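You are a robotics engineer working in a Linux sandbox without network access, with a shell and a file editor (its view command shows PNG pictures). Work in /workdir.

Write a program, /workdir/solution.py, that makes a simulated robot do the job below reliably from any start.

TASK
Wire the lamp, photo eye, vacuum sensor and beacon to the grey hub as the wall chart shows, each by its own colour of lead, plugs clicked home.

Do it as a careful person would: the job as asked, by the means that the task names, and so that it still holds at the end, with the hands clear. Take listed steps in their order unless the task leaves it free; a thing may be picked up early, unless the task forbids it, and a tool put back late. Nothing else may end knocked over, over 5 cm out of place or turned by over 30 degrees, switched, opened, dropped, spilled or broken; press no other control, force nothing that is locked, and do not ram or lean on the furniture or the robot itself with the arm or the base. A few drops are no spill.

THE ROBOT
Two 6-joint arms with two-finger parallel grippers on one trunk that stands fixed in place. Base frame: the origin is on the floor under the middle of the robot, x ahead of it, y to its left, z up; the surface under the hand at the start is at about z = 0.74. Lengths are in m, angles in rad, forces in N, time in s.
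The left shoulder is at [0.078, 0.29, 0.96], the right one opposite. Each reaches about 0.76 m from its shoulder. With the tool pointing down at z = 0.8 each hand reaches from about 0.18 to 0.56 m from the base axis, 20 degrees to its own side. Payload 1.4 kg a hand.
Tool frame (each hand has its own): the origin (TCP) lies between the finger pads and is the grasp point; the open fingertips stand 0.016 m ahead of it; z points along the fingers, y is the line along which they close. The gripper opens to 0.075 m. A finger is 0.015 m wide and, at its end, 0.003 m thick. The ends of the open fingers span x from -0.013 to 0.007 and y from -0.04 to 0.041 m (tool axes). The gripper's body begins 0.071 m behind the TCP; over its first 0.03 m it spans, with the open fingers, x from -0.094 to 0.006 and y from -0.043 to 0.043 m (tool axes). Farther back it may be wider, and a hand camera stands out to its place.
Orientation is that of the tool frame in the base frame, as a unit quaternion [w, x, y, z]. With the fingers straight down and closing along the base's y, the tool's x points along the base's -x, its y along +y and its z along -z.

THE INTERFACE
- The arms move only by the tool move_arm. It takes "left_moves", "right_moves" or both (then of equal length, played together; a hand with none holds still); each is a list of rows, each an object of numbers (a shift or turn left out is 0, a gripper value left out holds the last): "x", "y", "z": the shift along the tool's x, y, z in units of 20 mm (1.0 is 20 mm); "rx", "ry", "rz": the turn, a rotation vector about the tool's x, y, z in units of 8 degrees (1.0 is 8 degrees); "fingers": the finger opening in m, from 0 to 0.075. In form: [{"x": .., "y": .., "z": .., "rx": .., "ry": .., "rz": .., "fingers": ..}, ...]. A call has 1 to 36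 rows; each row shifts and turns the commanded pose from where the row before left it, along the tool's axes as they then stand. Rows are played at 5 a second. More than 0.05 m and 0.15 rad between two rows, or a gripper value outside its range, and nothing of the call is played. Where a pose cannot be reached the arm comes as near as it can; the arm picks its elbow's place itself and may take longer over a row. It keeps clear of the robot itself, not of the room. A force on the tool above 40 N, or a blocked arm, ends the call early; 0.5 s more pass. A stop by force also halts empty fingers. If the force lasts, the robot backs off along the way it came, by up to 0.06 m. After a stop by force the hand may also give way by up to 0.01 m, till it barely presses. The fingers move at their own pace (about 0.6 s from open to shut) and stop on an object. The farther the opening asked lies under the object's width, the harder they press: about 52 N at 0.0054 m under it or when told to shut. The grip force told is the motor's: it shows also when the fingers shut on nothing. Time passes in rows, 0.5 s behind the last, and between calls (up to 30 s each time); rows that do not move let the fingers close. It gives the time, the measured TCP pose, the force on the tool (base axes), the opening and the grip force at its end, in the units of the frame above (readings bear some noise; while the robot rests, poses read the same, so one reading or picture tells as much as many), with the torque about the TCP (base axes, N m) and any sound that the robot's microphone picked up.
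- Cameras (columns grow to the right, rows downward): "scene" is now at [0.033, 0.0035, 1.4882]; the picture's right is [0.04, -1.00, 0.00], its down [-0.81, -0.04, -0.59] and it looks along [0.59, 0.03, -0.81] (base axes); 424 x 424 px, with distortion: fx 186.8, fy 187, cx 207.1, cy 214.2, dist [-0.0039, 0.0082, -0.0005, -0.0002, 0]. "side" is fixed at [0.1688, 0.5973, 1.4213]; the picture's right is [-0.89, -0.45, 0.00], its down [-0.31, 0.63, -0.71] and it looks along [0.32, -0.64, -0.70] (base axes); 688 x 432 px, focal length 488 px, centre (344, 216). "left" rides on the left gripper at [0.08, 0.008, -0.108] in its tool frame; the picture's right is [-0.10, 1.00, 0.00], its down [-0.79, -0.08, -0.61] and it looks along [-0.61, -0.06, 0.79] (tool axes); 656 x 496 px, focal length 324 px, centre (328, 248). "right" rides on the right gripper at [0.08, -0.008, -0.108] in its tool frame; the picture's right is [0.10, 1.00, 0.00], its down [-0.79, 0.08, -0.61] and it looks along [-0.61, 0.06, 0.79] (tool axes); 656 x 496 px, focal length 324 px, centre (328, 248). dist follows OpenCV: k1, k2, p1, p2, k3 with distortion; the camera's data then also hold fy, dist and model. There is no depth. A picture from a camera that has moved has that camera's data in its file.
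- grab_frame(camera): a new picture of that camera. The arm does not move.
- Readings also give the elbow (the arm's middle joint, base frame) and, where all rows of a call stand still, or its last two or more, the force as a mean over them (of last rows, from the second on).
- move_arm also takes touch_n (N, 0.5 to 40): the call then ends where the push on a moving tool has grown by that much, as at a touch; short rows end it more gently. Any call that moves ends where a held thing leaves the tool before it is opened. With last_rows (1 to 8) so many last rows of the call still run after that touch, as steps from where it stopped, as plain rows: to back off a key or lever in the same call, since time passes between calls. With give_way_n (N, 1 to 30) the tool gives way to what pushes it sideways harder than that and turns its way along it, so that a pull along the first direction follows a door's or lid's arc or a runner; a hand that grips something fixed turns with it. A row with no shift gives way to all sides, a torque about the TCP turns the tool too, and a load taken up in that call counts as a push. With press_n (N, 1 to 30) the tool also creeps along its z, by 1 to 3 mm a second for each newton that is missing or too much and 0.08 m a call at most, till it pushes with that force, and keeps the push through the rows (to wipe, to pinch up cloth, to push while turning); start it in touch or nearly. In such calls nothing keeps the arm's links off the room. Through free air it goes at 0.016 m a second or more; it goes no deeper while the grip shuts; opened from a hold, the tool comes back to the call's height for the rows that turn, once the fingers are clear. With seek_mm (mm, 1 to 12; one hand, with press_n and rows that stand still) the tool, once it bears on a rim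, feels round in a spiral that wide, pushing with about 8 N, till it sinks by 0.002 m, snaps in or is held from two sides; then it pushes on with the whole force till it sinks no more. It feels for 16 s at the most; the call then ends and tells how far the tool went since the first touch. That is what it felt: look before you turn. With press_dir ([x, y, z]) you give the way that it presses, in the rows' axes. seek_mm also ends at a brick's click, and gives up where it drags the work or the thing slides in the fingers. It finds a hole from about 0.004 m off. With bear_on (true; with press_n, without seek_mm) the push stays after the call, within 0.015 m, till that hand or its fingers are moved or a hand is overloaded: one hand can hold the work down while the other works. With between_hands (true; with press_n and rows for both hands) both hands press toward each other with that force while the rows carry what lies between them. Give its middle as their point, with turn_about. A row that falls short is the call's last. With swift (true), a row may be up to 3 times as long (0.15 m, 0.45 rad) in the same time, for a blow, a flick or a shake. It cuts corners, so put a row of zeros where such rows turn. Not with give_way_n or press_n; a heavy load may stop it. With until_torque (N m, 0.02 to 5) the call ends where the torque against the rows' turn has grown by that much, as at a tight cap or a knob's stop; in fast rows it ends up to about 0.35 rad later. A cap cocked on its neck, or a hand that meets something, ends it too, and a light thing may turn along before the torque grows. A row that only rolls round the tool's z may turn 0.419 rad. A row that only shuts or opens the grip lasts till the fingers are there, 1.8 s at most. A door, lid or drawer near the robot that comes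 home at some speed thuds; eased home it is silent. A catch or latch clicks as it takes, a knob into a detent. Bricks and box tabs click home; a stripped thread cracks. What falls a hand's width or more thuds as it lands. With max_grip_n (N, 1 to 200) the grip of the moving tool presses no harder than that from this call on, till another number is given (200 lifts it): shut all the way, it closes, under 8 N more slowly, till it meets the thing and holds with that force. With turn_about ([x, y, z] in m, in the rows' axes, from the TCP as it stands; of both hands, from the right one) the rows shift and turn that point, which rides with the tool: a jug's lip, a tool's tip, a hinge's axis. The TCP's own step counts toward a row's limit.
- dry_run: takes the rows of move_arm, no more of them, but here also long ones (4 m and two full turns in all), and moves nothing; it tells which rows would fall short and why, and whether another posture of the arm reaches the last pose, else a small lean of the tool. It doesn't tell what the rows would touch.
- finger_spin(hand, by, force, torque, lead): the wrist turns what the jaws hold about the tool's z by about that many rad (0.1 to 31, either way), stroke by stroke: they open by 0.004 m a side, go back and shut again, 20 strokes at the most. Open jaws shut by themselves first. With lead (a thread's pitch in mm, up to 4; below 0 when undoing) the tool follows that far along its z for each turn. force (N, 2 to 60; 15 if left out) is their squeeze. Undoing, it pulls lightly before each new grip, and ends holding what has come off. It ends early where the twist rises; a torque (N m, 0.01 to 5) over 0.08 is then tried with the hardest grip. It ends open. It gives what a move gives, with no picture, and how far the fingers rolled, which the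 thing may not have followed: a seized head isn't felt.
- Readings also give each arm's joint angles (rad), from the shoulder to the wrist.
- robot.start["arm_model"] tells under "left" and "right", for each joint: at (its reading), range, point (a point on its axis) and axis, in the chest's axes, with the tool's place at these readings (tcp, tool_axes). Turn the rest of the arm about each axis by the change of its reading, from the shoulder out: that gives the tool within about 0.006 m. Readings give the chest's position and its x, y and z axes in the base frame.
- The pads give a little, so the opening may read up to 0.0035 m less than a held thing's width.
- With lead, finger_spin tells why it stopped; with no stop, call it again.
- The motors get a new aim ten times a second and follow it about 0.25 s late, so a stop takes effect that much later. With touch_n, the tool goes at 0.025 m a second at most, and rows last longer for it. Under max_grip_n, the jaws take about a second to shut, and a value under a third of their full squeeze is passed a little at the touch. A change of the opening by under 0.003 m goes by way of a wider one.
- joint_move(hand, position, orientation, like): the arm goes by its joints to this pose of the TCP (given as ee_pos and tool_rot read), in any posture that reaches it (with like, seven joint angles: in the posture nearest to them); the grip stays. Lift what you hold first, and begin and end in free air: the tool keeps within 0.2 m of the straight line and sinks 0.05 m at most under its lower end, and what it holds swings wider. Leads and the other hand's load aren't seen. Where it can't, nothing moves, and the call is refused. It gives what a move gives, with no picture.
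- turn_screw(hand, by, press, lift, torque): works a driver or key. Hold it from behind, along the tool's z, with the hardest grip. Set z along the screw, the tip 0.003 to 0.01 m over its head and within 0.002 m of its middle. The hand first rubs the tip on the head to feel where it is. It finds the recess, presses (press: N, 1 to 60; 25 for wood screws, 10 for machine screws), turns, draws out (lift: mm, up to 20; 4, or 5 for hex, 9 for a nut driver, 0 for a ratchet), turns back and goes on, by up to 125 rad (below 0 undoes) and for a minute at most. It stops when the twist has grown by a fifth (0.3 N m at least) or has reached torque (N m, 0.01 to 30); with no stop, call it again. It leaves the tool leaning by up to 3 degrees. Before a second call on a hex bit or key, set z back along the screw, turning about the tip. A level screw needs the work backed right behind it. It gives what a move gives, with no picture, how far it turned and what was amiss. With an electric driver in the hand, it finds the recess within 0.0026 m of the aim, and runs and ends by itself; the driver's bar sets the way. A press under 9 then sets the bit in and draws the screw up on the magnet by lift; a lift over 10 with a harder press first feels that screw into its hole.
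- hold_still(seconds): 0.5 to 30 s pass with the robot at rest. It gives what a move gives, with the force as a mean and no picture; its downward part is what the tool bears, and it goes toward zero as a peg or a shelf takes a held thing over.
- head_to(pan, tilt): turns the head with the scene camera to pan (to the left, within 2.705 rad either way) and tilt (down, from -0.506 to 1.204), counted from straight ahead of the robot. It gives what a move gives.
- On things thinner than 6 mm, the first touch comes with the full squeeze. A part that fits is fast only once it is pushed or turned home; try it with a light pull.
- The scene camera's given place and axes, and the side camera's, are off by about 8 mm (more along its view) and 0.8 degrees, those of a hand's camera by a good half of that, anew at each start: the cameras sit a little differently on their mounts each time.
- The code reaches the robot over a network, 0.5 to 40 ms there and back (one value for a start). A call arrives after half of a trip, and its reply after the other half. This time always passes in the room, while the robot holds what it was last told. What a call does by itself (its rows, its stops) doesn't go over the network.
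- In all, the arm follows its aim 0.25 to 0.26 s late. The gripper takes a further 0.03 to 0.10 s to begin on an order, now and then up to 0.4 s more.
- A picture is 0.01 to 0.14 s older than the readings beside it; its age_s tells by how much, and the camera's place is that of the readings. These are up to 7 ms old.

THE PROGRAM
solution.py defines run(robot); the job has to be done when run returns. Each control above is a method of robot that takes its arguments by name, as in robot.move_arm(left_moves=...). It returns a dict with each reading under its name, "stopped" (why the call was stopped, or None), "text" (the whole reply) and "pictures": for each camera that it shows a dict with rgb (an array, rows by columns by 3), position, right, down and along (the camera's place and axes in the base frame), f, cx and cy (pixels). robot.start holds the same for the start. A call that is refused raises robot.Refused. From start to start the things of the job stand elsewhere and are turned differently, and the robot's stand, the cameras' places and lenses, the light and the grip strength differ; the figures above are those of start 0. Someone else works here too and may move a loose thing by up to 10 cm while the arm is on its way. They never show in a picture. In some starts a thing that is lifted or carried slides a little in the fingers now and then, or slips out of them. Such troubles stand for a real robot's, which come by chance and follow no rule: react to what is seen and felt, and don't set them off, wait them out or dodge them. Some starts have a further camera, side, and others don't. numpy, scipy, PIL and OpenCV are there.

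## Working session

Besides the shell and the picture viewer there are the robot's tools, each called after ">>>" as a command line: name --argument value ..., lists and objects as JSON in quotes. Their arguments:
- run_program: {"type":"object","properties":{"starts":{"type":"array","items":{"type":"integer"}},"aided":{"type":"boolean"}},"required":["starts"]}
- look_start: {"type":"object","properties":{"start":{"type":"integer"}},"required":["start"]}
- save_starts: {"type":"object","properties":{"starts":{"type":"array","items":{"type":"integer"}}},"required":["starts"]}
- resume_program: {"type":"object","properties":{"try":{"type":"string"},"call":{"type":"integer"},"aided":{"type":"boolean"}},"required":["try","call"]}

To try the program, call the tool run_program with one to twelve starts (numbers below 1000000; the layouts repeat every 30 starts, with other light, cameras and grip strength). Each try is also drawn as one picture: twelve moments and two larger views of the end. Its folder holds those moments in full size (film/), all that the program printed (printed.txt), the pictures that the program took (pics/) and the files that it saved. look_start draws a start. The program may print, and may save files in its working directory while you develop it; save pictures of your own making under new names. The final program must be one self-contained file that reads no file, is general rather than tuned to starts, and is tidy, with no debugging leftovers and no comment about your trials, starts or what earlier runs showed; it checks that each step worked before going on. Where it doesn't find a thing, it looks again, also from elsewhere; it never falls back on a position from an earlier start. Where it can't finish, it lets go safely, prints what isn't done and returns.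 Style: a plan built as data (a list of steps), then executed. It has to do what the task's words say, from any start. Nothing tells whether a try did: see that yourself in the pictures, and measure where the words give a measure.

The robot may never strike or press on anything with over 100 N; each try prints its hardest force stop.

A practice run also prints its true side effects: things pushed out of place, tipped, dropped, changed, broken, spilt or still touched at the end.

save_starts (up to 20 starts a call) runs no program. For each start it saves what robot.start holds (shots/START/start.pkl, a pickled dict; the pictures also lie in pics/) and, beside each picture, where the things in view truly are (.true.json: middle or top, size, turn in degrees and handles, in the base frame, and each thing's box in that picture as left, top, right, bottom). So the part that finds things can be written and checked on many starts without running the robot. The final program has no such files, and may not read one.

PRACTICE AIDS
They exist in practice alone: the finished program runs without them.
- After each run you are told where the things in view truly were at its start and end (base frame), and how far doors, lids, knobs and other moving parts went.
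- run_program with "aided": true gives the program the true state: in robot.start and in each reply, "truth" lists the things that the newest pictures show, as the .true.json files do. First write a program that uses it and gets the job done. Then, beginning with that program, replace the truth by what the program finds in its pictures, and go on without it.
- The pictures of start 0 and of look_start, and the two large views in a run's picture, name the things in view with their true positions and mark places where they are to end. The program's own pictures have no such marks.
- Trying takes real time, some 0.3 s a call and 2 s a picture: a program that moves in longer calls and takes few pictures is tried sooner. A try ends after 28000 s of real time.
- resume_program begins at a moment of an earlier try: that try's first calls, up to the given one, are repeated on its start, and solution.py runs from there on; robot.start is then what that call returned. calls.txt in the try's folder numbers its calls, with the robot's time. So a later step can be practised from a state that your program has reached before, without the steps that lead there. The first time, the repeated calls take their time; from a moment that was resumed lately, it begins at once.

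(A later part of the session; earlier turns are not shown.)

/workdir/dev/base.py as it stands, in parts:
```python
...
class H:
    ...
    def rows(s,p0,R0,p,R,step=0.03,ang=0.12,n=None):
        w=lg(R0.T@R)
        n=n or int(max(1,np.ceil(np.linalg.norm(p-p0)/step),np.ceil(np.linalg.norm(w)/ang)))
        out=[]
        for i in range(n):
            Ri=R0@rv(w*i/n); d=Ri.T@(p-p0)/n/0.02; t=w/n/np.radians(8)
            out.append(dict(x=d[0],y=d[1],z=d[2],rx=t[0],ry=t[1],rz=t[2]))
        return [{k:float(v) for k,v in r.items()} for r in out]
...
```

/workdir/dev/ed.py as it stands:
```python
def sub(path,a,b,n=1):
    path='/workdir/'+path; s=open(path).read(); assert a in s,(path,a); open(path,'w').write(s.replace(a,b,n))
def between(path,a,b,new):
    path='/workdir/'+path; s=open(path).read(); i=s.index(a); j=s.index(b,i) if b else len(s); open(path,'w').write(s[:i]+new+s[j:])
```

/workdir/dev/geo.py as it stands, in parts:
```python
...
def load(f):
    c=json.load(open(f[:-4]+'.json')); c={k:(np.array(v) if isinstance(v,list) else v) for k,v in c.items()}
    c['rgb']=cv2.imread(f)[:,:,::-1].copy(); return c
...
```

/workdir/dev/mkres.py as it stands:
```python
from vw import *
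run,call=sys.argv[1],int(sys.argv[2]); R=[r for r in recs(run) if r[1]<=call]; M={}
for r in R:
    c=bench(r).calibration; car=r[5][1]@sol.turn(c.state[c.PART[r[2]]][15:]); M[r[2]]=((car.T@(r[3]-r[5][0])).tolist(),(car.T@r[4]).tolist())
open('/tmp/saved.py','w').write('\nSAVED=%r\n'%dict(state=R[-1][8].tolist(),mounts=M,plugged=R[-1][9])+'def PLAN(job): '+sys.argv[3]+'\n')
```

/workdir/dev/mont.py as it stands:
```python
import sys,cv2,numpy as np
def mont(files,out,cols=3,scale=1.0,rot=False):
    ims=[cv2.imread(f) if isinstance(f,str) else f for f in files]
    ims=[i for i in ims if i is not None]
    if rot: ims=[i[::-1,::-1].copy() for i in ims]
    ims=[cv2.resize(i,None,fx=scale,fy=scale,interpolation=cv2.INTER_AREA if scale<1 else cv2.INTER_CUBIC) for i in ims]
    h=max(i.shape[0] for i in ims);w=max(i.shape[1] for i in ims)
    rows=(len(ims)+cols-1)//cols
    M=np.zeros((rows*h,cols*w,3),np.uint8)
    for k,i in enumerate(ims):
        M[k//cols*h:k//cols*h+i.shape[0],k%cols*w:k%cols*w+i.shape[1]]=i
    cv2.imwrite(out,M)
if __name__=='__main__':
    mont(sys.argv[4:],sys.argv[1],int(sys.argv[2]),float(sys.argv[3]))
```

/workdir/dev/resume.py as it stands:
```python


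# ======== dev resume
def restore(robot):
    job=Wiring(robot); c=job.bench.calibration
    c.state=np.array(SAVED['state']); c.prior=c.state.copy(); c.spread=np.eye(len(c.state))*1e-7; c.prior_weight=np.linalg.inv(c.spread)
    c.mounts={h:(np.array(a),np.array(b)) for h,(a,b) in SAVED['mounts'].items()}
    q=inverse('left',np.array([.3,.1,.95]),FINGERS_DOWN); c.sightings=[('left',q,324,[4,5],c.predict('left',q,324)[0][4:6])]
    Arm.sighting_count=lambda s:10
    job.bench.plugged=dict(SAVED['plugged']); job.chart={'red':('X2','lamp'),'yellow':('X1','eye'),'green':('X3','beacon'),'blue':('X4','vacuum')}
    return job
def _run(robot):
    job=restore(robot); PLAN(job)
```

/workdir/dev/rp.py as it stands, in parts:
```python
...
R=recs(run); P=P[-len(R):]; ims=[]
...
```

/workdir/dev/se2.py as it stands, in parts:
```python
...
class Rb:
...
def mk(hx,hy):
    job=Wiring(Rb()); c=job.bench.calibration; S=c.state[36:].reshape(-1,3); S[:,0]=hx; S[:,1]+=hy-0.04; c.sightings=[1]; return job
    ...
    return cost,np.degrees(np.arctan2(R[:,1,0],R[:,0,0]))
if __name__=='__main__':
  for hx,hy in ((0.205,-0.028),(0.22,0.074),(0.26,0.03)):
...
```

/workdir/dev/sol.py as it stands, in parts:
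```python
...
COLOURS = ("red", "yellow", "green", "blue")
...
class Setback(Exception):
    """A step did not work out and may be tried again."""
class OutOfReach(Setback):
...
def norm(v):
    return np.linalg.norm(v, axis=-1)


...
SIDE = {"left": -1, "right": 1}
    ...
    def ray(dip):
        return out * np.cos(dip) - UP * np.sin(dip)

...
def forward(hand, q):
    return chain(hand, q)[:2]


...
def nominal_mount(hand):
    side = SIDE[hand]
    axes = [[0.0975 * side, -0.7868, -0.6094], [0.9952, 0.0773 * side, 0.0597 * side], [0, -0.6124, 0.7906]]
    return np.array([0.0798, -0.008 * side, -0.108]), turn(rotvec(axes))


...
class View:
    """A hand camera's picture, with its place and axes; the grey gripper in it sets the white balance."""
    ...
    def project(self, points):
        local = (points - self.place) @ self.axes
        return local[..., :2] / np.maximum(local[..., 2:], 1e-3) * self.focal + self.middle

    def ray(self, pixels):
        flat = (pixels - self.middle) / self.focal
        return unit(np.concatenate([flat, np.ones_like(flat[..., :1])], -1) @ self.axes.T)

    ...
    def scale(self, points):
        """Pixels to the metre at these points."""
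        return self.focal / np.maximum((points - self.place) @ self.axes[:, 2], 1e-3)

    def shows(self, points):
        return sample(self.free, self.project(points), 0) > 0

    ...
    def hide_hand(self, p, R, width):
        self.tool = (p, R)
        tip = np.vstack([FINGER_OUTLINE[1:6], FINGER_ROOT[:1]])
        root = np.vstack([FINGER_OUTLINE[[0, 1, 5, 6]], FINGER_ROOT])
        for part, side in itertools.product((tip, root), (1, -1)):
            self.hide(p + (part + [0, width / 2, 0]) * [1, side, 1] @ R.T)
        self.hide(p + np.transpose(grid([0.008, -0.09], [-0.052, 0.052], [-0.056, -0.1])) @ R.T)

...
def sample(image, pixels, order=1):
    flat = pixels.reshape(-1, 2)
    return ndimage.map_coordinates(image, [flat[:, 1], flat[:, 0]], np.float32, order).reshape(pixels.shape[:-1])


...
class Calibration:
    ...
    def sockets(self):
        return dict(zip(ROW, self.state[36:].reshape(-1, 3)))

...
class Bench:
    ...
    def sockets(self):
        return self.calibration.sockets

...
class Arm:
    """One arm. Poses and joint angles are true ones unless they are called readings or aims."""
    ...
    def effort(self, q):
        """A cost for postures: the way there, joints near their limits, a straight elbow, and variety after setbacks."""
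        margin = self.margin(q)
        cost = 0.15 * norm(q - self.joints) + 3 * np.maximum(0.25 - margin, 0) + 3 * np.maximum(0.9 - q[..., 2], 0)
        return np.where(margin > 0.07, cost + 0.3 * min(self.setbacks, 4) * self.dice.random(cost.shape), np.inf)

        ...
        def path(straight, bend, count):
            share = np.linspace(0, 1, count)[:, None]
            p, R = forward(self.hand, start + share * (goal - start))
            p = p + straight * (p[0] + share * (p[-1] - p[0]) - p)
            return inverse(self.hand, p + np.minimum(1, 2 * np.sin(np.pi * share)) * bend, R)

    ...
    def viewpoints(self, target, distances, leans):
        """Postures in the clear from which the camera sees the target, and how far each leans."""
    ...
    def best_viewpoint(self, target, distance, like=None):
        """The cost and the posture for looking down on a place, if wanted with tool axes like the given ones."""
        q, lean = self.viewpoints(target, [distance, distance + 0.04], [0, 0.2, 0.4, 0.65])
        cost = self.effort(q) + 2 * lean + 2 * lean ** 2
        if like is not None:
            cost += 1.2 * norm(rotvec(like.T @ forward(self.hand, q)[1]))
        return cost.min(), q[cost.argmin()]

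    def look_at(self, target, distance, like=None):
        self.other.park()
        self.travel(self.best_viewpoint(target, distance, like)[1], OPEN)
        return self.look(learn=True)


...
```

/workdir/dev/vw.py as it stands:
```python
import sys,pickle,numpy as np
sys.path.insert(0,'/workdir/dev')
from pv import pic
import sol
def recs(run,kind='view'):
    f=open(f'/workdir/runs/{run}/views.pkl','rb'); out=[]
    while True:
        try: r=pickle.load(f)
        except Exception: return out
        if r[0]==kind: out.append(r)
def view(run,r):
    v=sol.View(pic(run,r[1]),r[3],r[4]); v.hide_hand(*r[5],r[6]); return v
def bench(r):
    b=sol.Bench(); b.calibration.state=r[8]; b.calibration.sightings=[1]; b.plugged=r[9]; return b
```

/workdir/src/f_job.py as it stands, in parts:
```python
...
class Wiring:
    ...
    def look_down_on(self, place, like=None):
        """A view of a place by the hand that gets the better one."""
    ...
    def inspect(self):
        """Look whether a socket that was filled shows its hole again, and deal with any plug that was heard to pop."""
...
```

View /tmp/m.png

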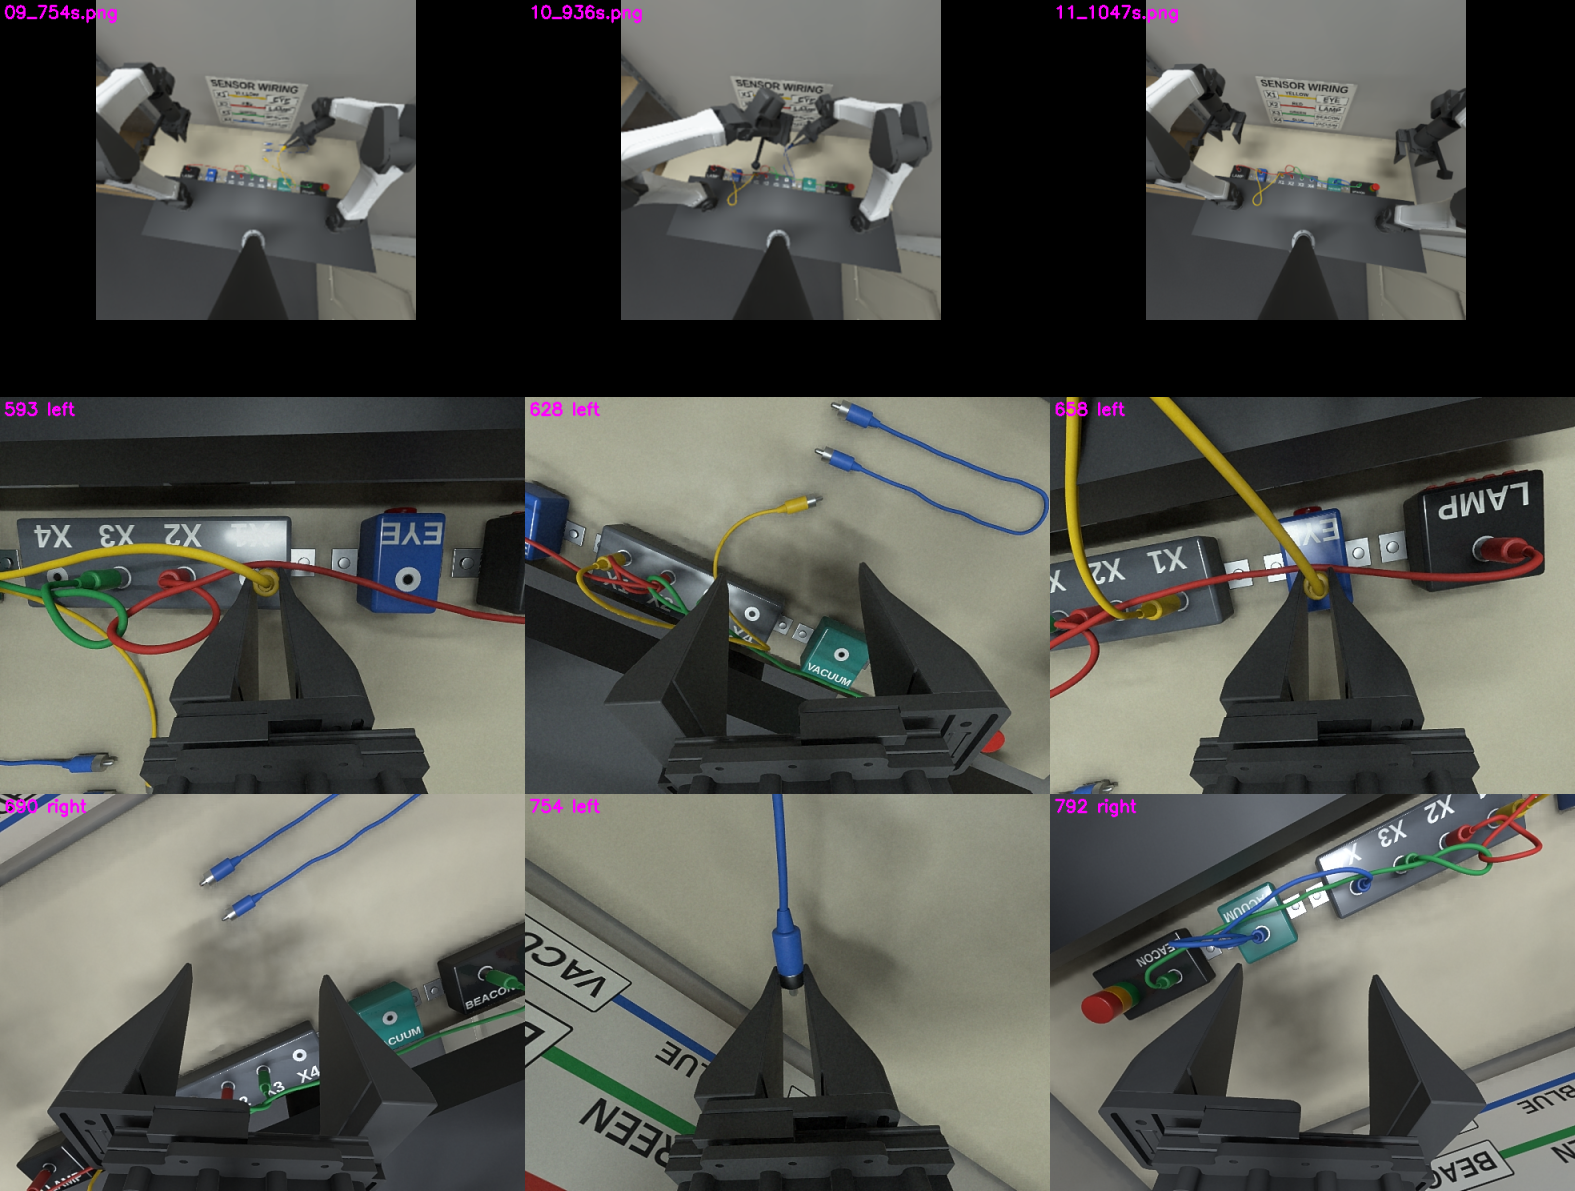

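```bash
cd /workdir/dev; cat > se3.py <<'E'
from se2 import *
job=mk(0.22,0.074); Arm.sighting_count=lambda s:10
for a in job.arms:
    a.reply=dict(a.reply)
import types
for y in np.arange(-0.35,0.36,0.05):
    out=[]
    for arm in job.arms:
        o=arm.other; r=dict(Rb.start); r[o.hand+'_ee_pos']=[0.28,-0.35*SIDE[o.hand],0.98]; arm.reply=o.reply=r
        try:
            q,l=arm.viewpoints(np.array([0.18,y,0.87]),[0.18,0.22,0.26,0.3],[0]); c=arm.effort(q)-0.15*norm(q-arm.joints); k=c.argmin(); p,R=forward(arm.hand,q[k])
            out.append('%s n%2d c %.1f cam %s x %s'%(arm.hand,len(q),c[k],p+R@nominal_mount(arm.hand)[0],R[:,0]))
        except Setback: out.append(arm.hand+' -')
    print('%.2f'%y,' | '.join(out))
E
python3 se3.py; cat rp.py
```

```text
-0.35 left - | right n 4 c 0.0 cam [ 0.18 -0.35  1.05] x [-0.82 -0.47  0.33]
-0.30 left - | right n 3 c 0.0 cam [ 0.18 -0.3   1.05] x [-0.82  0.47  0.33]
-0.25 left - | right n 4 c 0.0 cam [ 0.18 -0.25  1.05] x [-0.82  0.47  0.33]
-0.20 left - | right n 6 c 0.0 cam [ 0.18 -0.2   1.05] x [-0.82  0.47  0.33]
-0.15 left n 1 c 0.1 cam [ 0.18 -0.15  1.05] x [-0.82 -0.47  0.33] | right n 6 c 0.0 cam [ 0.18 -0.15  1.05] x [-0.82  0.47  0.33]
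-0.10 left n 2 c 0.0 cam [ 0.18 -0.1   1.05] x [-0.82 -0.47  0.33] | right n 6 c 0.0 cam [ 0.18 -0.1   1.05] x [-0.82  0.47  0.33]
-0.05 left n 2 c 0.0 cam [ 0.18 -0.05  1.05] x [-0.82 -0.47  0.33] | right n 5 c 0.0 cam [ 0.18 -0.05  1.05] x [-0.82  0.47  0.33]
-0.00 left n 6 c 0.0 cam [ 0.18 -0.    1.05] x [-0.82 -0.47  0.33] | right n 6 c 0.0 cam [ 0.18 -0.    1.05] x [-0.82  0.47  0.33]
0.05 left n 5 c 0.0 cam [0.18 0.05 1.05] x [-0.82 -0.47  0.33] | right n 2 c 0.0 cam [0.18 0.05 1.05] x [-0.82  0.47  0.33]
0.10 left n 6 c 0.0 cam [0.18 0.1  1.05] x [-0.82 -0.47  0.33] | right n 2 c 0.0 cam [0.18 0.1  1.05] x [-0.82  0.47  0.33]
0.15 left n 6 c 0.0 cam [0.18 0.15 1.05] x [-0.82 -0.47  0.33] | right n 1 c 0.1 cam [0.18 0.15 1.05] x [-0.82  0.47  0.33]
0.20 left n 6 c 0.0 cam [0.18 0.2  1.05] x [-0.82 -0.47  0.33] | right -
0.25 left n 4 c 0.0 cam [0.18 0.25 1.05] x [-0.82 -0.47  0.33] | right -
0.30 left n 3 c 0.0 cam [0.18 0.3  1.05] x [-0.82 -0.47  0.33] | right -
0.35 left n 4 c 0.0 cam [0.18 0.35 1.05] x [-0.82  0.47  0.33] | right -
import glob,cv2,os,sys
from mont import mont
from vw import *
run=sys.argv[1]
P=sorted((f for f in glob.glob('/workdir/runs/%s/pics/*.png'%run) if 'left' in f or 'right' in f),key=lambda f:int(os.path.basename(f).split('_')[0]))
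R=recs(run); P=P[-len(R):]; ims=[]
for i in eval(sys.argv[4]):
    if i>=len(P): break
    im=cv2.imread(P[i]); cv2.putText(im,'%d %s %s'%(R[i][1],R[i][2],R[i][3].round(2)),(5,22),0,.7,(255,0,255),2); ims.append(im)
mont(ims,'/tmp/m.png',int(sys.argv[2]),float(sys.argv[3]))
```

```bash
cd /workdir/dev; cat > /tmp/e.py <<'E'
from ed import *
between('src/f_job.py','    def look_down_on(','    def inspect(','''    def look_down_on(self, place, distance=0.26):
        """A view of a place by the hand that gets the better one."""
        def cost(arm):
            with suppress(Setback):
                return arm.best_viewpoint(place, distance)[0]
            return np.inf

        for arm in sorted(self.arms, key=cost):
            with suppress(Setback):
                return arm.look_at(place, distance)
        raise Setback("neither camera can get a view")

''')
E
PYTHONPATH=. python3 /tmp/e.py; ./build.sh; python3 mkres.py 018_start47 793 "[job.look_down_on(np.array([0.18,y,0.87]),0.23) for y in (-0.3,-0.2,-0.1,0,0.1,0.2,0.3)]; job.stand_clear(); job.arms[0].robot.grab_frame(camera='scene')"; cd ..; dev/build.sh dev/hook.py dev/resume.py /tmp/saved.py
```

```text
(no output)
```

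>>> resume_program --try "018_start47" --call 793 --aided true

```text
start 47: the program ran to its end; ended at 1067 s after 18 calls; force stops 0; side effects: yellow lead is still touched; picture: runs/023_start47/film.png
truly, at the start (base frame, m): yellow lead middle [0.291, -0.187, 0.742]; yellow plug middle [0.341, -0.064, 0.747], turned -27.0 degrees; yellow plug middle [0.301, -0.05, 0.747], turned -76.0 degrees; red lead middle [0.317, 0.305, 0.742]; red plug middle [0.343, 0.172, 0.747], turned 23.0 degrees; red plug middle [0.3, 0.173, 0.747], turned 28.0 degrees; green lead middle [0.345, 0.178, 0.743]; green plug middle [0.33, 0.039, 0.747], turned -10.0 degrees; green plug middle [0.293, 0.059, 0.747], turned -9.0 degrees; blue lead middle [0.444, -0.15, 0.742]; blue plug middle [0.453, -0.015, 0.747], turned -8.0 degrees; blue plug middle [0.411, -0.019, 0.747], turned -164.0 degrees
truly, at the end (base frame, m): yellow lead middle [0.149, 0.202, 0.864]; yellow plug middle [0.225, 0.255, 0.798], turned -110.0 degrees; yellow plug middle [0.225, 0.145, 0.788], turned -45.0 degrees; red lead middle [0.23, 0.192, 0.83]; red plug middle [0.224, 0.095, 0.789], turned -57.0 degrees; red plug middle [0.225, 0.368, 0.797], turned 103.0 degrees; green lead middle [0.219, -0.052, 0.827]; green plug middle [0.225, 0.044, 0.788], turned 74.0 degrees; blue lead middle [0.209, -0.114, 0.829]; blue plug middle [0.225, -0.12, 0.792], turned -13.0 degrees; blue plug middle [0.225, -0.005, 0.788], turned -31.0 degrees
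```

```bash
cd /workdir/dev; python3 rp.py 023_start47 3 0.8 'range(7)'
```

```text
(no output)
```

View /tmp/m.png

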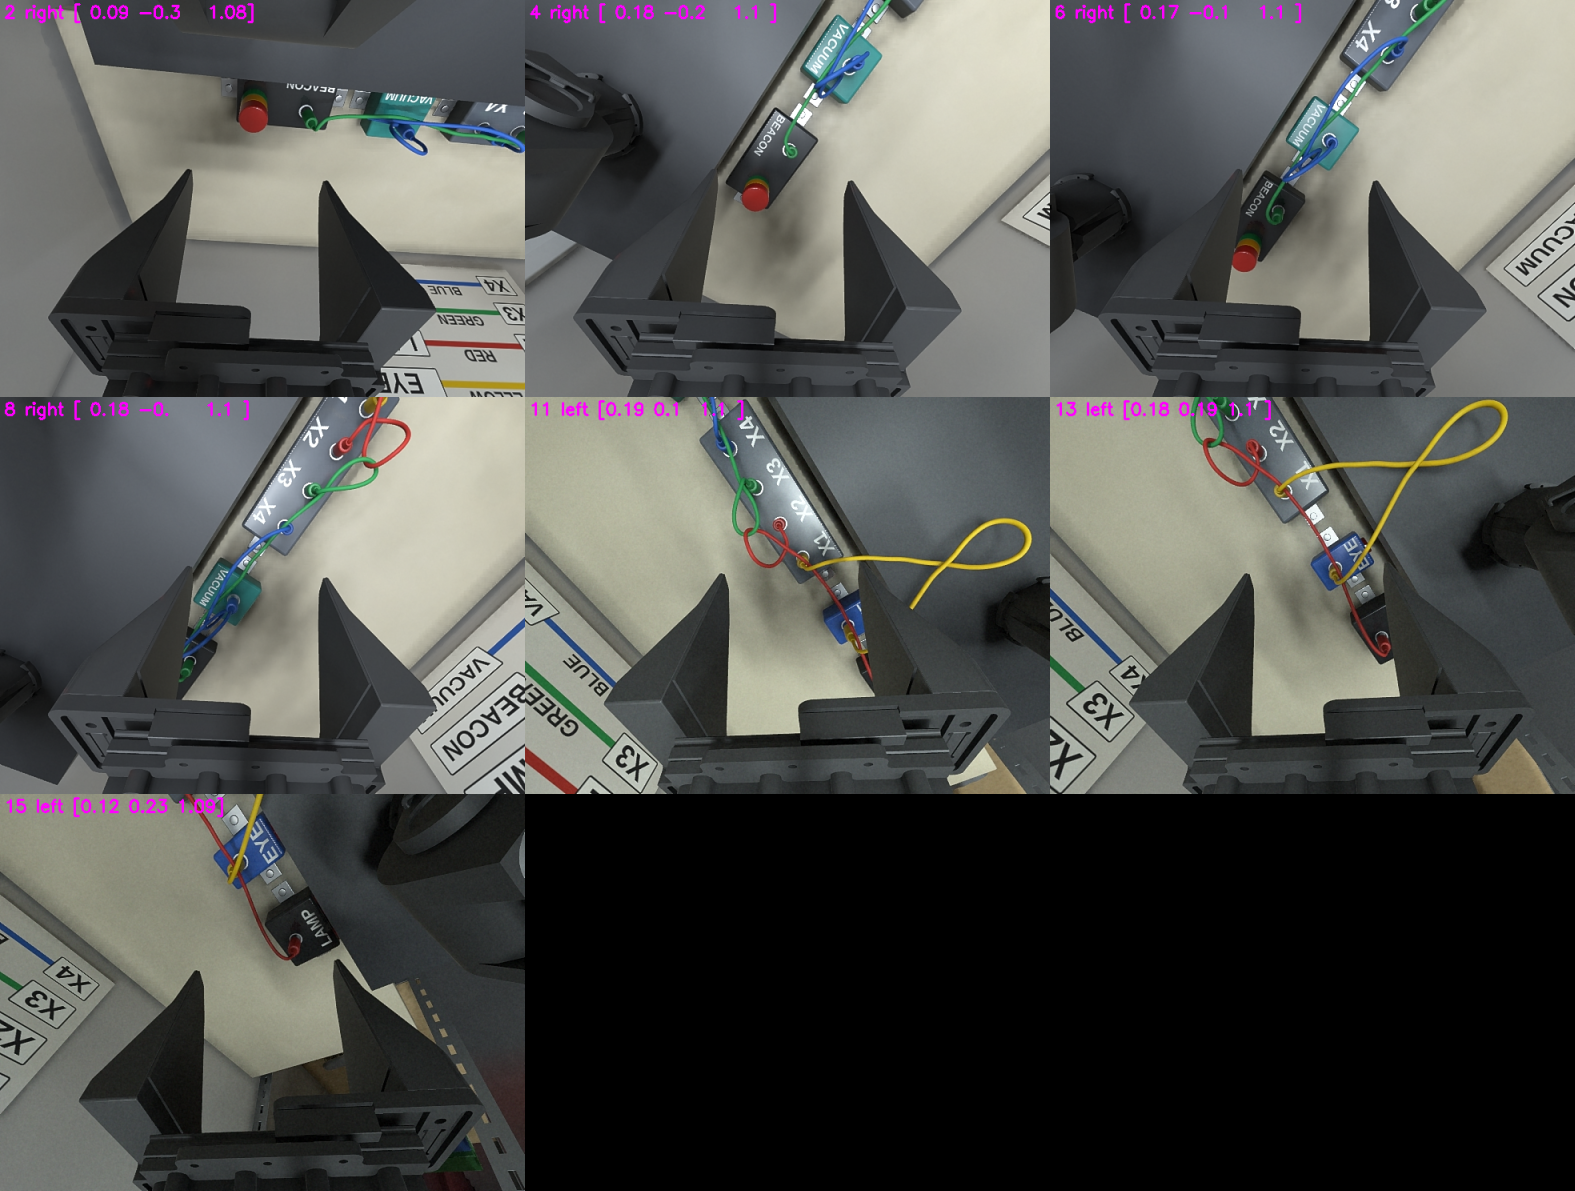

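```bash
cd /workdir/dev; cat pv.py; cat > cr.py <<'E'
from vw import *
from sol import *
import glob,os,json
from PIL import Image
def views(run):
    R=recs(run); P=sorted((f for f in glob.glob('/workdir/runs/%s/pics/*.png'%run) if 'left' in f or 'right' in f),key=lambda f:int(os.path.basename(f).split('_')[0]))[-len(R):]
    out=[]
    for r,f in zip(R,P):
        j=json.load(open(f[:-4]+'.json')); v=View(dict(rgb=np.array(Image.open(f).convert('RGB')),f=j.get('f',j.get('focal_px')),cx=j['cx'],cy=j['cy']),r[3],r[4]); v.hide_hand(*r[5],r[6]); out.append(v)
    return out,bench(R[-1])
if __name__=='__main__':
    V,B=views(sys.argv[1]); V=V[1:6]; rows=[]
    for colour in COLOURS:
      for x in (0.14,0.172,0.19):
        z,y=np.mgrid[0.95:0.75:-0.001,0.4:-0.35:-0.001]; P=np.stack([x+0*y,y,z],-1); worst=np.zeros(y.shape); n=0
        for v in V:
            d=cv2.distanceTransform(1-v.mask[colour],cv2.DIST_L2,5); s=v.shows(P); worst=np.maximum(worst,s*sample(d,v.project(P))/v.scale(P)); n=n+s
        im=np.clip(255-worst*25000,0,255)[...,None]*np.where((n>1)[...,None],1,[.4,0,0]); im[73]=(0,0,200); im[-1]=100; im=np.ascontiguousarray(im,np.uint8); cv2.putText(im,'%s %.3f'%(colour,x),(300,15),0,.5,(0,255,0)); rows.append(im)
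    cv2.imwrite('/tmp/m.png',np.hstack([np.vstack(rows[:6]),np.vstack(rows[6:])]))
E
python3 cr.py 023_start47
```

```text
import sys,glob,os,json,cv2,numpy as np
def pic(run,call):
    d=glob.glob(f'/workdir/runs/{run}')[0]
    P=[f for n,f in sorted((int(os.path.basename(f).split('_')[0]),f) for f in glob.glob(d+'/pics/*.png')) if n>0]
    C=[int(l.split()[0]) for l in open(d+'/calls.txt') if 'grab_frame' in l]
    n,f=next((n,f) for n,f in zip(C,P) if n>=call); j=json.load(open(f[:-4]+'.json')); j['rgb']=cv2.imread(f)[:,:,::-1]; j['call']=n; return j
```

View /tmp/m.png

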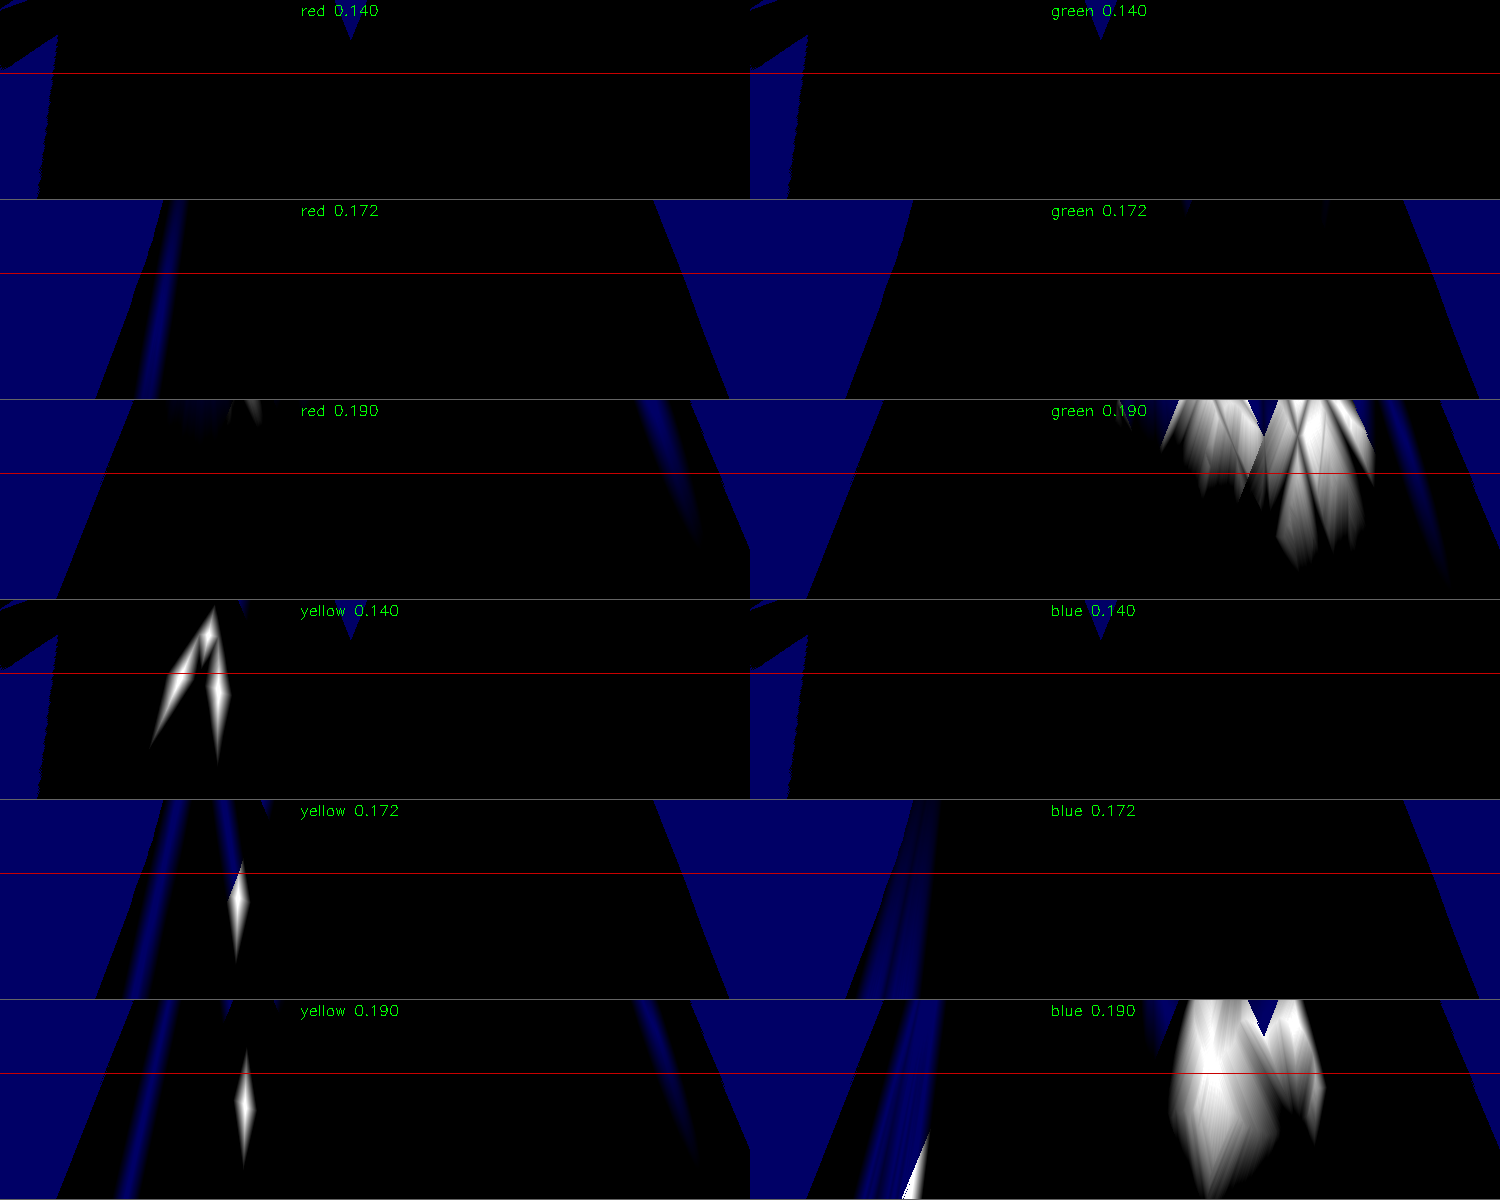

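```bash
cd /workdir/dev; cat > /tmp/o.py <<'E'
from cr import *
from mont import mont
V,B=views('023_start47'); ims=[]
R=recs('018_start47'); V=[V[0],V[1],V[5],V[6]]+[view('018_start47',r) for r in R if r[1] in (593,658)]
for v in V:
    im=v.rgb[:,:,::-1].copy()
    for z,c in ((0.877,(0,0,255)),(0.845,(0,255,0)),(0.81,(255,0,0))):
        for y in np.arange(-.4,.41,.02): cv2.circle(im,tuple(v.project(np.array([0.17,y,z])).round().astype(int).tolist()),2,c,-1)
    for s in B.sockets.values(): cv2.circle(im,tuple(v.project(s).round().astype(int).tolist()),2,(255,0,255),-1)
    ims.append(im)
mont(ims,'/tmp/m.png',3,.8)
E
PYTHONPATH=. python3 /tmp/o.py
```

```text
Traceback (most recent call last):
  File "/tmp/o.py", line 1, in <module>
    from cr import *
  File "/workdir/dev/cr.py", line 1, in <module>
    from vw import *
  File "/workdir/dev/vw.py", line 3, in <module>
    from pv import pic
  File "/workdir/dev/pv.py", line 1, in <module>
    import sys,glob,os,json,cv2,numpy as np
ModuleNotFoundError: No module named 'cv2'
```

View /tmp/m.png

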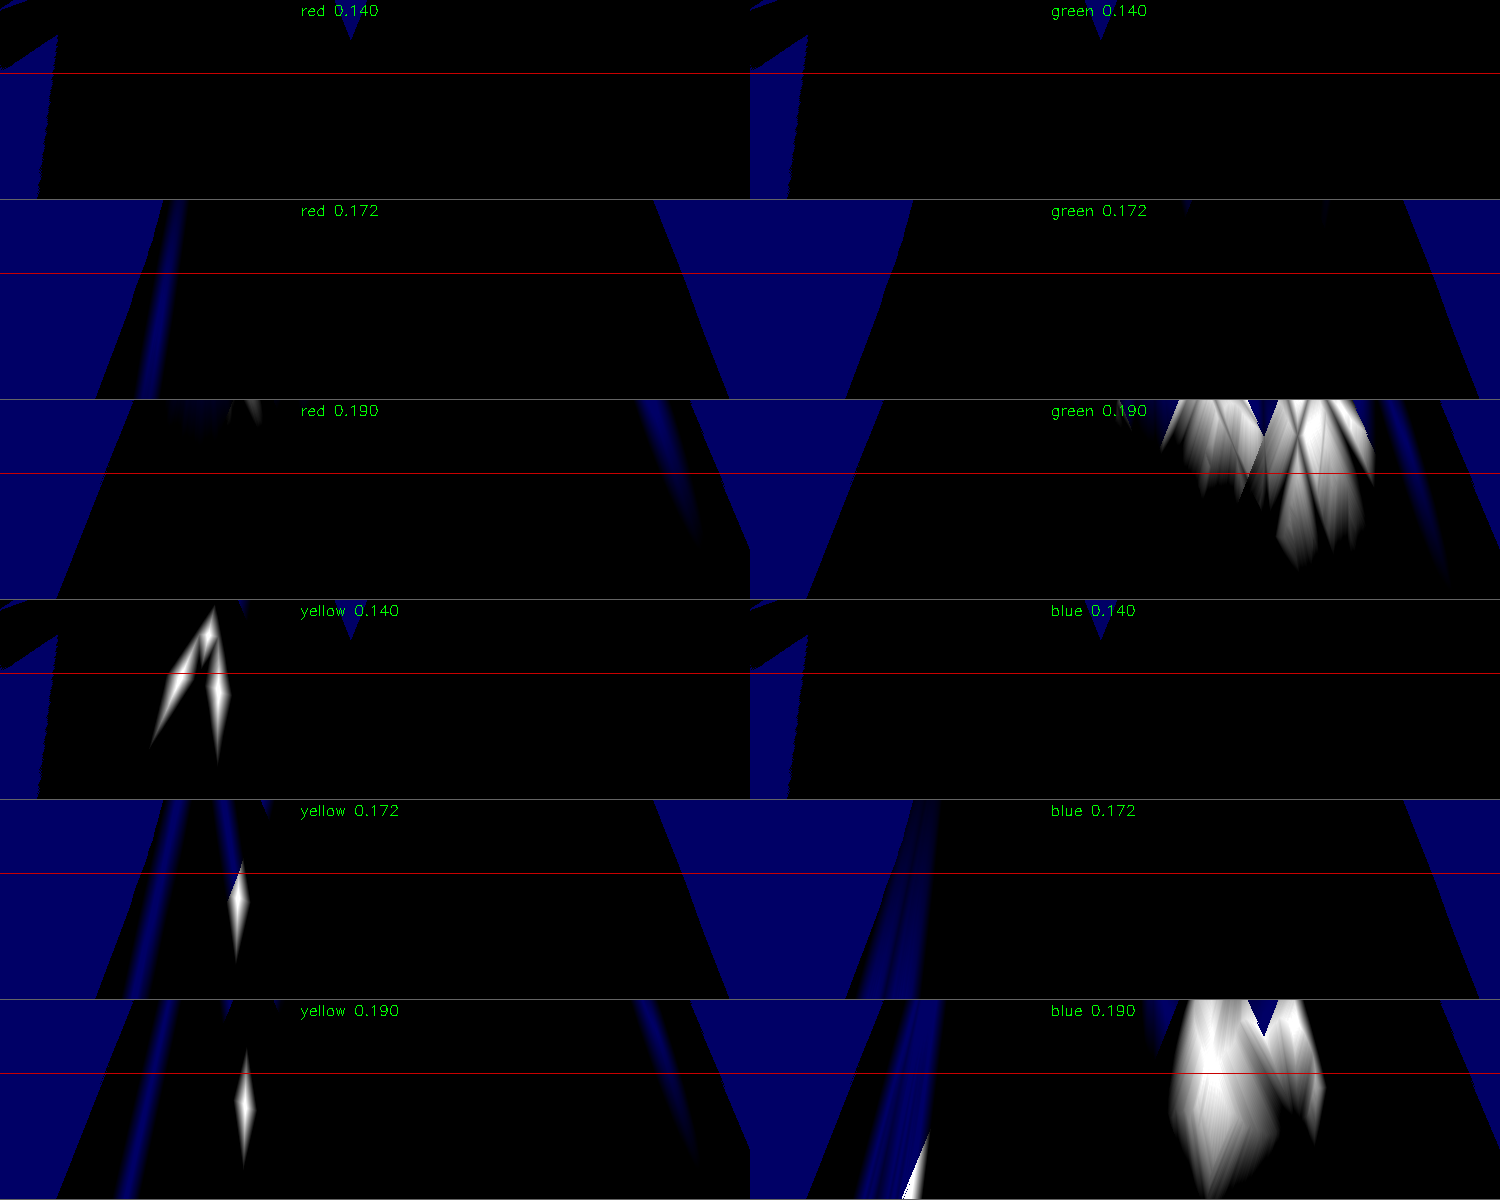

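```bash
cd /workdir/dev; cp /tmp/o.py o.py; python3 o.py
```

```text
(no output)
```

View /tmp/m.png

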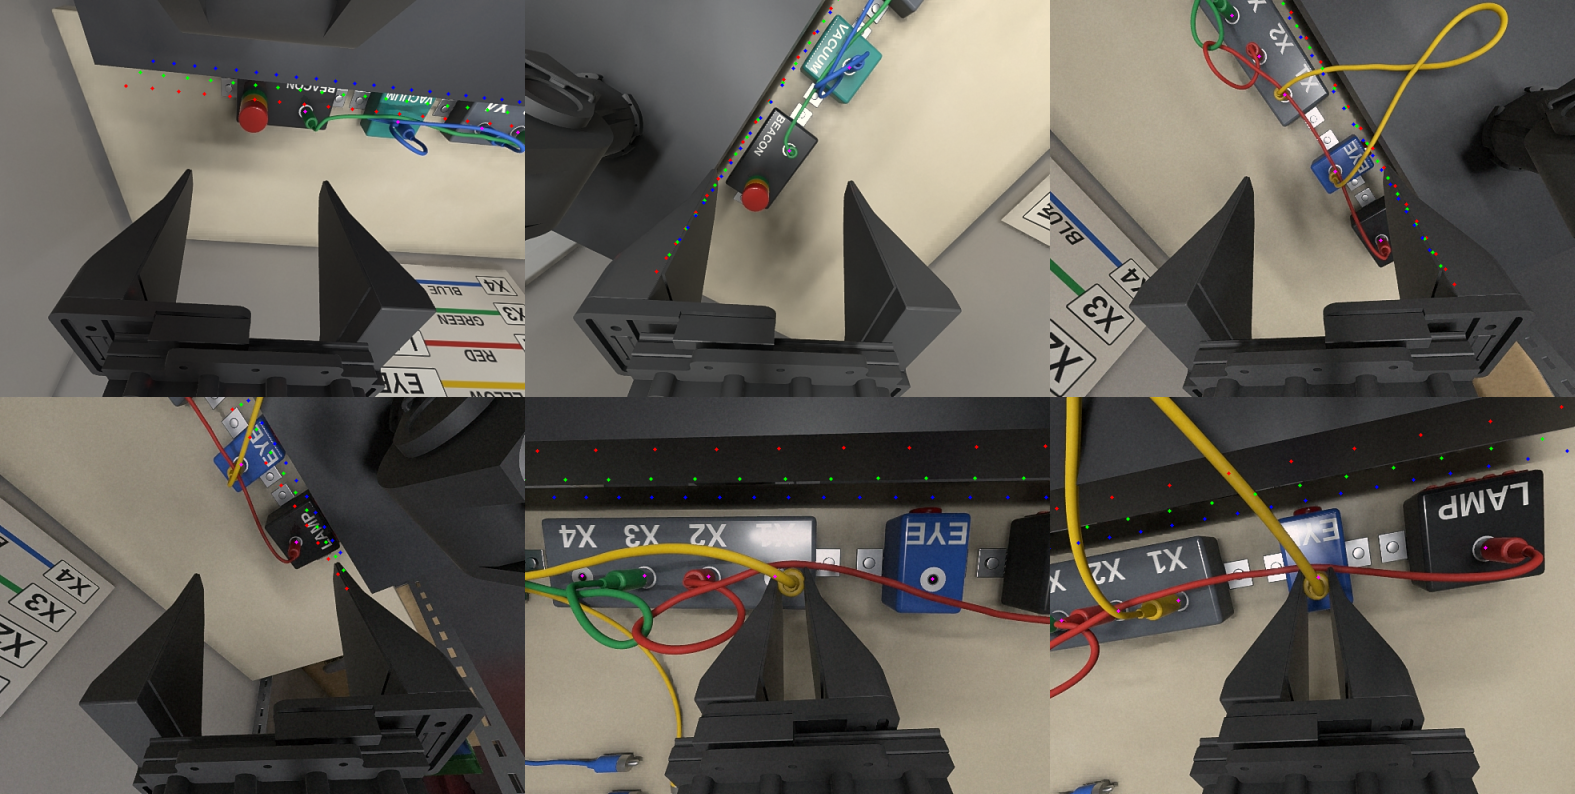

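```bash
cd /workdir/dev; cat > o2.py <<'E'
from cr import *
V,B=views('023_start47')
R=recs('018_start47'); W=[view('018_start47',r) for r in R if r[1] in (593,658)]
def show(n,v,px):
    for u in px:
        r=v.ray(np.array(u,float)); print(n,u,v.place.round(3),[ (z,(v.place+r*(z-v.place[2])/r[2])[:2].round(3).tolist()) for z in (0.80,0.83,0.85,0.88)])
show('top',V[0],[(117.5,80),(400,105),(655,126)]); show('top',V[1],[(381,0),(237,212)]); show('top',V[6],[(335,18),(465,241)])
show('top',W[0],[(0,55),(655,40)]); show('top',W[1],[(0,119),(562,4)])
show('bot',W[0],[(0,105),(655,110)]); show('bot',W[1],[(0,185),(655,36)]); print(B.hub)
E
python3 o2.py
```

```text
top (117.5, 80) [ 0.089 -0.302  1.083] [(0.8, [0.182, -0.463]), (0.83, [0.172, -0.446]), (0.85, [0.166, -0.434]), (0.88, [0.156, -0.417])]
top (400, 105) [ 0.089 -0.302  1.083] [(0.8, [0.178, -0.232]), (0.83, [0.168, -0.24]), (0.85, [0.162, -0.244]), (0.88, [0.152, -0.252])]
top (655, 126) [ 0.089 -0.302  1.083] [(0.8, [0.172, -0.005]), (0.83, [0.163, -0.036]), (0.85, [0.157, -0.057]), (0.88, [0.148, -0.089])]
top (381, 0) [ 0.176 -0.198  1.104] [(0.8, [0.163, -0.089]), (0.83, [0.165, -0.1]), (0.85, [0.165, -0.107]), (0.88, [0.167, -0.118])]
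top (237, 212) [ 0.176 -0.198  1.104] [(0.8, [0.159, -0.301]), (0.83, [0.161, -0.291]), (0.85, [0.162, -0.284]), (0.88, [0.164, -0.274])]
top (335, 18) [0.12  0.232 1.087] [(0.8, [0.162, 0.237]), (0.83, [0.158, 0.236]), (0.85, [0.155, 0.236]), (0.88, [0.15, 0.235])]
top (465, 241) [0.12  0.232 1.087] [(0.8, [0.161, 0.482]), (0.83, [0.157, 0.456]), (0.85, [0.154, 0.438]), (0.88, [0.15, 0.412])]
top (0, 55) [0.204 0.167 0.964] [(0.8, [0.135, -0.004]), (0.83, [0.147, 0.027]), (0.85, [0.156, 0.048]), (0.88, [0.168, 0.08])]
top (655, 40) [0.204 0.167 0.964] [(0.8, [0.132, 0.305]), (0.83, [0.145, 0.28]), (0.85, [0.154, 0.263]), (0.88, [0.167, 0.238])]
top (0, 119) [0.198 0.266 0.964] [(0.8, [0.135, 0.103]), (0.83, [0.147, 0.133]), (0.85, [0.155, 0.153]), (0.88, [0.166, 0.183])]
top (562, 4) [0.198 0.266 0.964] [(0.8, [0.136, 0.374]), (0.83, [0.147, 0.354]), (0.85, [0.155, 0.341]), (0.88, [0.166, 0.321])]
bot (0, 105) [0.204 0.167 0.964] [(0.8, [0.158, -0.007]), (0.83, [0.167, 0.025]), (0.85, [0.172, 0.046]), (0.88, [0.18, 0.078])]
bot (655, 110) [0.204 0.167 0.964] [(0.8, [0.161, 0.31]), (0.83, [0.169, 0.284]), (0.85, [0.174, 0.266]), (0.88, [0.182, 0.24])]
bot (0, 185) [0.198 0.266 0.964] [(0.8, [0.166, 0.091]), (0.83, [0.172, 0.123]), (0.85, [0.176, 0.145]), (0.88, [0.182, 0.177])]
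bot (655, 36) [0.198 0.266 0.964] [(0.8, [0.156, 0.412]), (0.83, [0.164, 0.385]), (0.85, [0.169, 0.368]), (0.88, [0.177, 0.341])]
[0.21905235 0.07356278 0.77154765]
```

```bash
cd /workdir; grep -h "^PLATFORM" src_v*/c_world.py; grep -H "TEXT" runs/0*/log.txt | grep -v "heard: snap'\]\|stops so far\|hardest press\|heard: pop'\]\|heard: thud" | cut -c1-330 | head -30
```

```text
PLATFORM = ([-0.3, -0.41, 0.845], [0.172, 0.41, 0.895])
PLATFORM = ([-0.3, -0.41, 0.845], [0.172, 0.41, 0.895])
PLATFORM = ([-0.3, -0.41, 0.845], [0.172, 0.41, 0.895])
runs/013_start0/log.txt: 615   902  1315        TEXT ['stopped in row 4 (left hand): the held thing left the tool; the commanded pose is now the measured one']
```

```bash
cd /workdir; grep -H "short by\|itself\|own body" runs/0*/log.txt runs/0*/printed.txt | cut -c1-360 | head -20
```

```text
runs/014_start0/printed.txt:['time: 1.5', 'right_ee_pos: [0.4367, -0.1466, 0.9684]', 'right_tool_rot: [0.007, 0.0, 1.0, 0.007]', 'right_force: [-5.7, -2.1, -2.1]', 'right_wrist_torque: [-0.03, 0.0, -0.07]', 'right_width: 0.0749', 'right_grip_force: 0.1', 'right_joint angles: [0.347, 0.735, 0.0, 0.864, 1.525, 1.562, 0.347]', 'right_elbow: [0.2449, -0.233, 1.1
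runs/015_start1/printed.txt:['time: 1.3', 'right_ee_pos: [0.4017, -0.216, 0.9936]', 'right_tool_rot: [0.007, -0.001, 1.0, 0.004]', 'right_force: [-3.9, -0.5, -1.3]', 'right_wrist_torque: [0.0, 0.07, -0.06]', 'right_width: 0.075', 'right_grip_force: 0.0', 'right_joint angles: [0.213, 0.48, 0.0, 1.169, 1.477, 1.566, 0.211]', 'right_elbow: [0.199, -0.2701, 1.19
runs/016_start0/printed.txt:right hand would fall short: row 19, 20, 21, 22, 23, 24, 25, 26, 27, 28, 29, 30 (row 19: the arm would meet the robot's body; short by 0.005 m and 0.0 rad; no clear posture reaches the last pose from here)
runs/016_start0/printed.txt:None ['time: 6.6', 'right_ee_pos: [0.1722, -0.1458, 0.846]', 'right_force: [2.3, -0.2, -0.5]', "right hand out of reach, approached as far as the arm can: row 19 (row 19: the arm would meet the robot's body; short by 0.005 m and 0.0 rad)"]
runs/016_start0/printed.txt:None ['time: 8.5', 'right_ee_pos: [0.1721, -0.1458, 0.846]', 'right_force: [0.6, 0.1, 0.5]', "right hand out of reach, approached as far as the arm can: row 1 (row 1: the arm would meet the robot's body; short by 0.007 m and 0.0 rad)"]
```

```bash
cd /workdir; cut -c1-400 runs/016_start0/printed.txt; tail -22 runs/016_start0/solution.py | cut -c1-220
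```

```text
None ['time: 2.2', 'right_ee_pos: [0.3008, -0.1455, 0.8509]', 'right_force: [-0.7, 0.3, -0.2]', 'right_mean force: [0.43, -0.24, 0.78]']
right hand would fall short: row 19, 20, 21, 22, 23, 24, 25, 26, 27, 28, 29, 30 (row 19: the arm would meet the robot's body; short by 0.005 m and 0.0 rad; no clear posture reaches the last pose from here)
None ['time: 6.6', 'right_ee_pos: [0.1722, -0.1458, 0.846]', 'right_force: [2.3, -0.2, -0.5]', "right hand out of reach, approached as far as the arm can: row 19 (row 19: the arm would meet the robot's body; short by 0.005 m and 0.0 rad)"]
None ['time: 7.7', 'right_ee_pos: [0.1722, -0.1458, 0.846]', 'right_force: [1.3, 0.3, 0.3]', 'right_mean force: [1.4, 0.93, -0.04]']
None ['time: 8.5', 'right_ee_pos: [0.1721, -0.1458, 0.846]', 'right_force: [0.6, 0.1, 0.5]', "right hand out of reach, approached as far as the arm can: row 1 (row 1: the arm would meet the robot's body; short by 0.007 m and 0.0 rad)"]
None ['time: 10.0', 'right_ee_pos: [0.2282, -0.1461, 0.8465]', 'right_force: [-1.8, -1.2, -0.5]', 'right_mean force: [-1.65, -0.91, 0.03]']
def run(robot):
    def show(r): print(r['stopped'],[l for l in r['text'].split('\n') if not l.startswith(('left','chest','head','right_t','right_w','right_g','right_j','right_el','right joints'))])
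    r=robot.move_arm(right_moves=[{'z':1.0}]*6+[{'x':0}]*2); show(r)
    print(robot.dry_run(right_moves=[{'x':0.35}]*30)['text'])
    r=robot.move_arm(right_moves=[{'x':0.35}]*30+[{'x':0}]*2); show(r)
    r=robot.move_arm(right_moves=[{'x':0.1}]+[{'x':0}]*2); show(r)
    r=robot.move_arm(right_moves=[{'x':0.35}]*2+[{'x':0}]*2); show(r)
    r=robot.move_arm(right_moves=[{'x':-1.0}]*3+[{'x':0}]*2); show(r)
```

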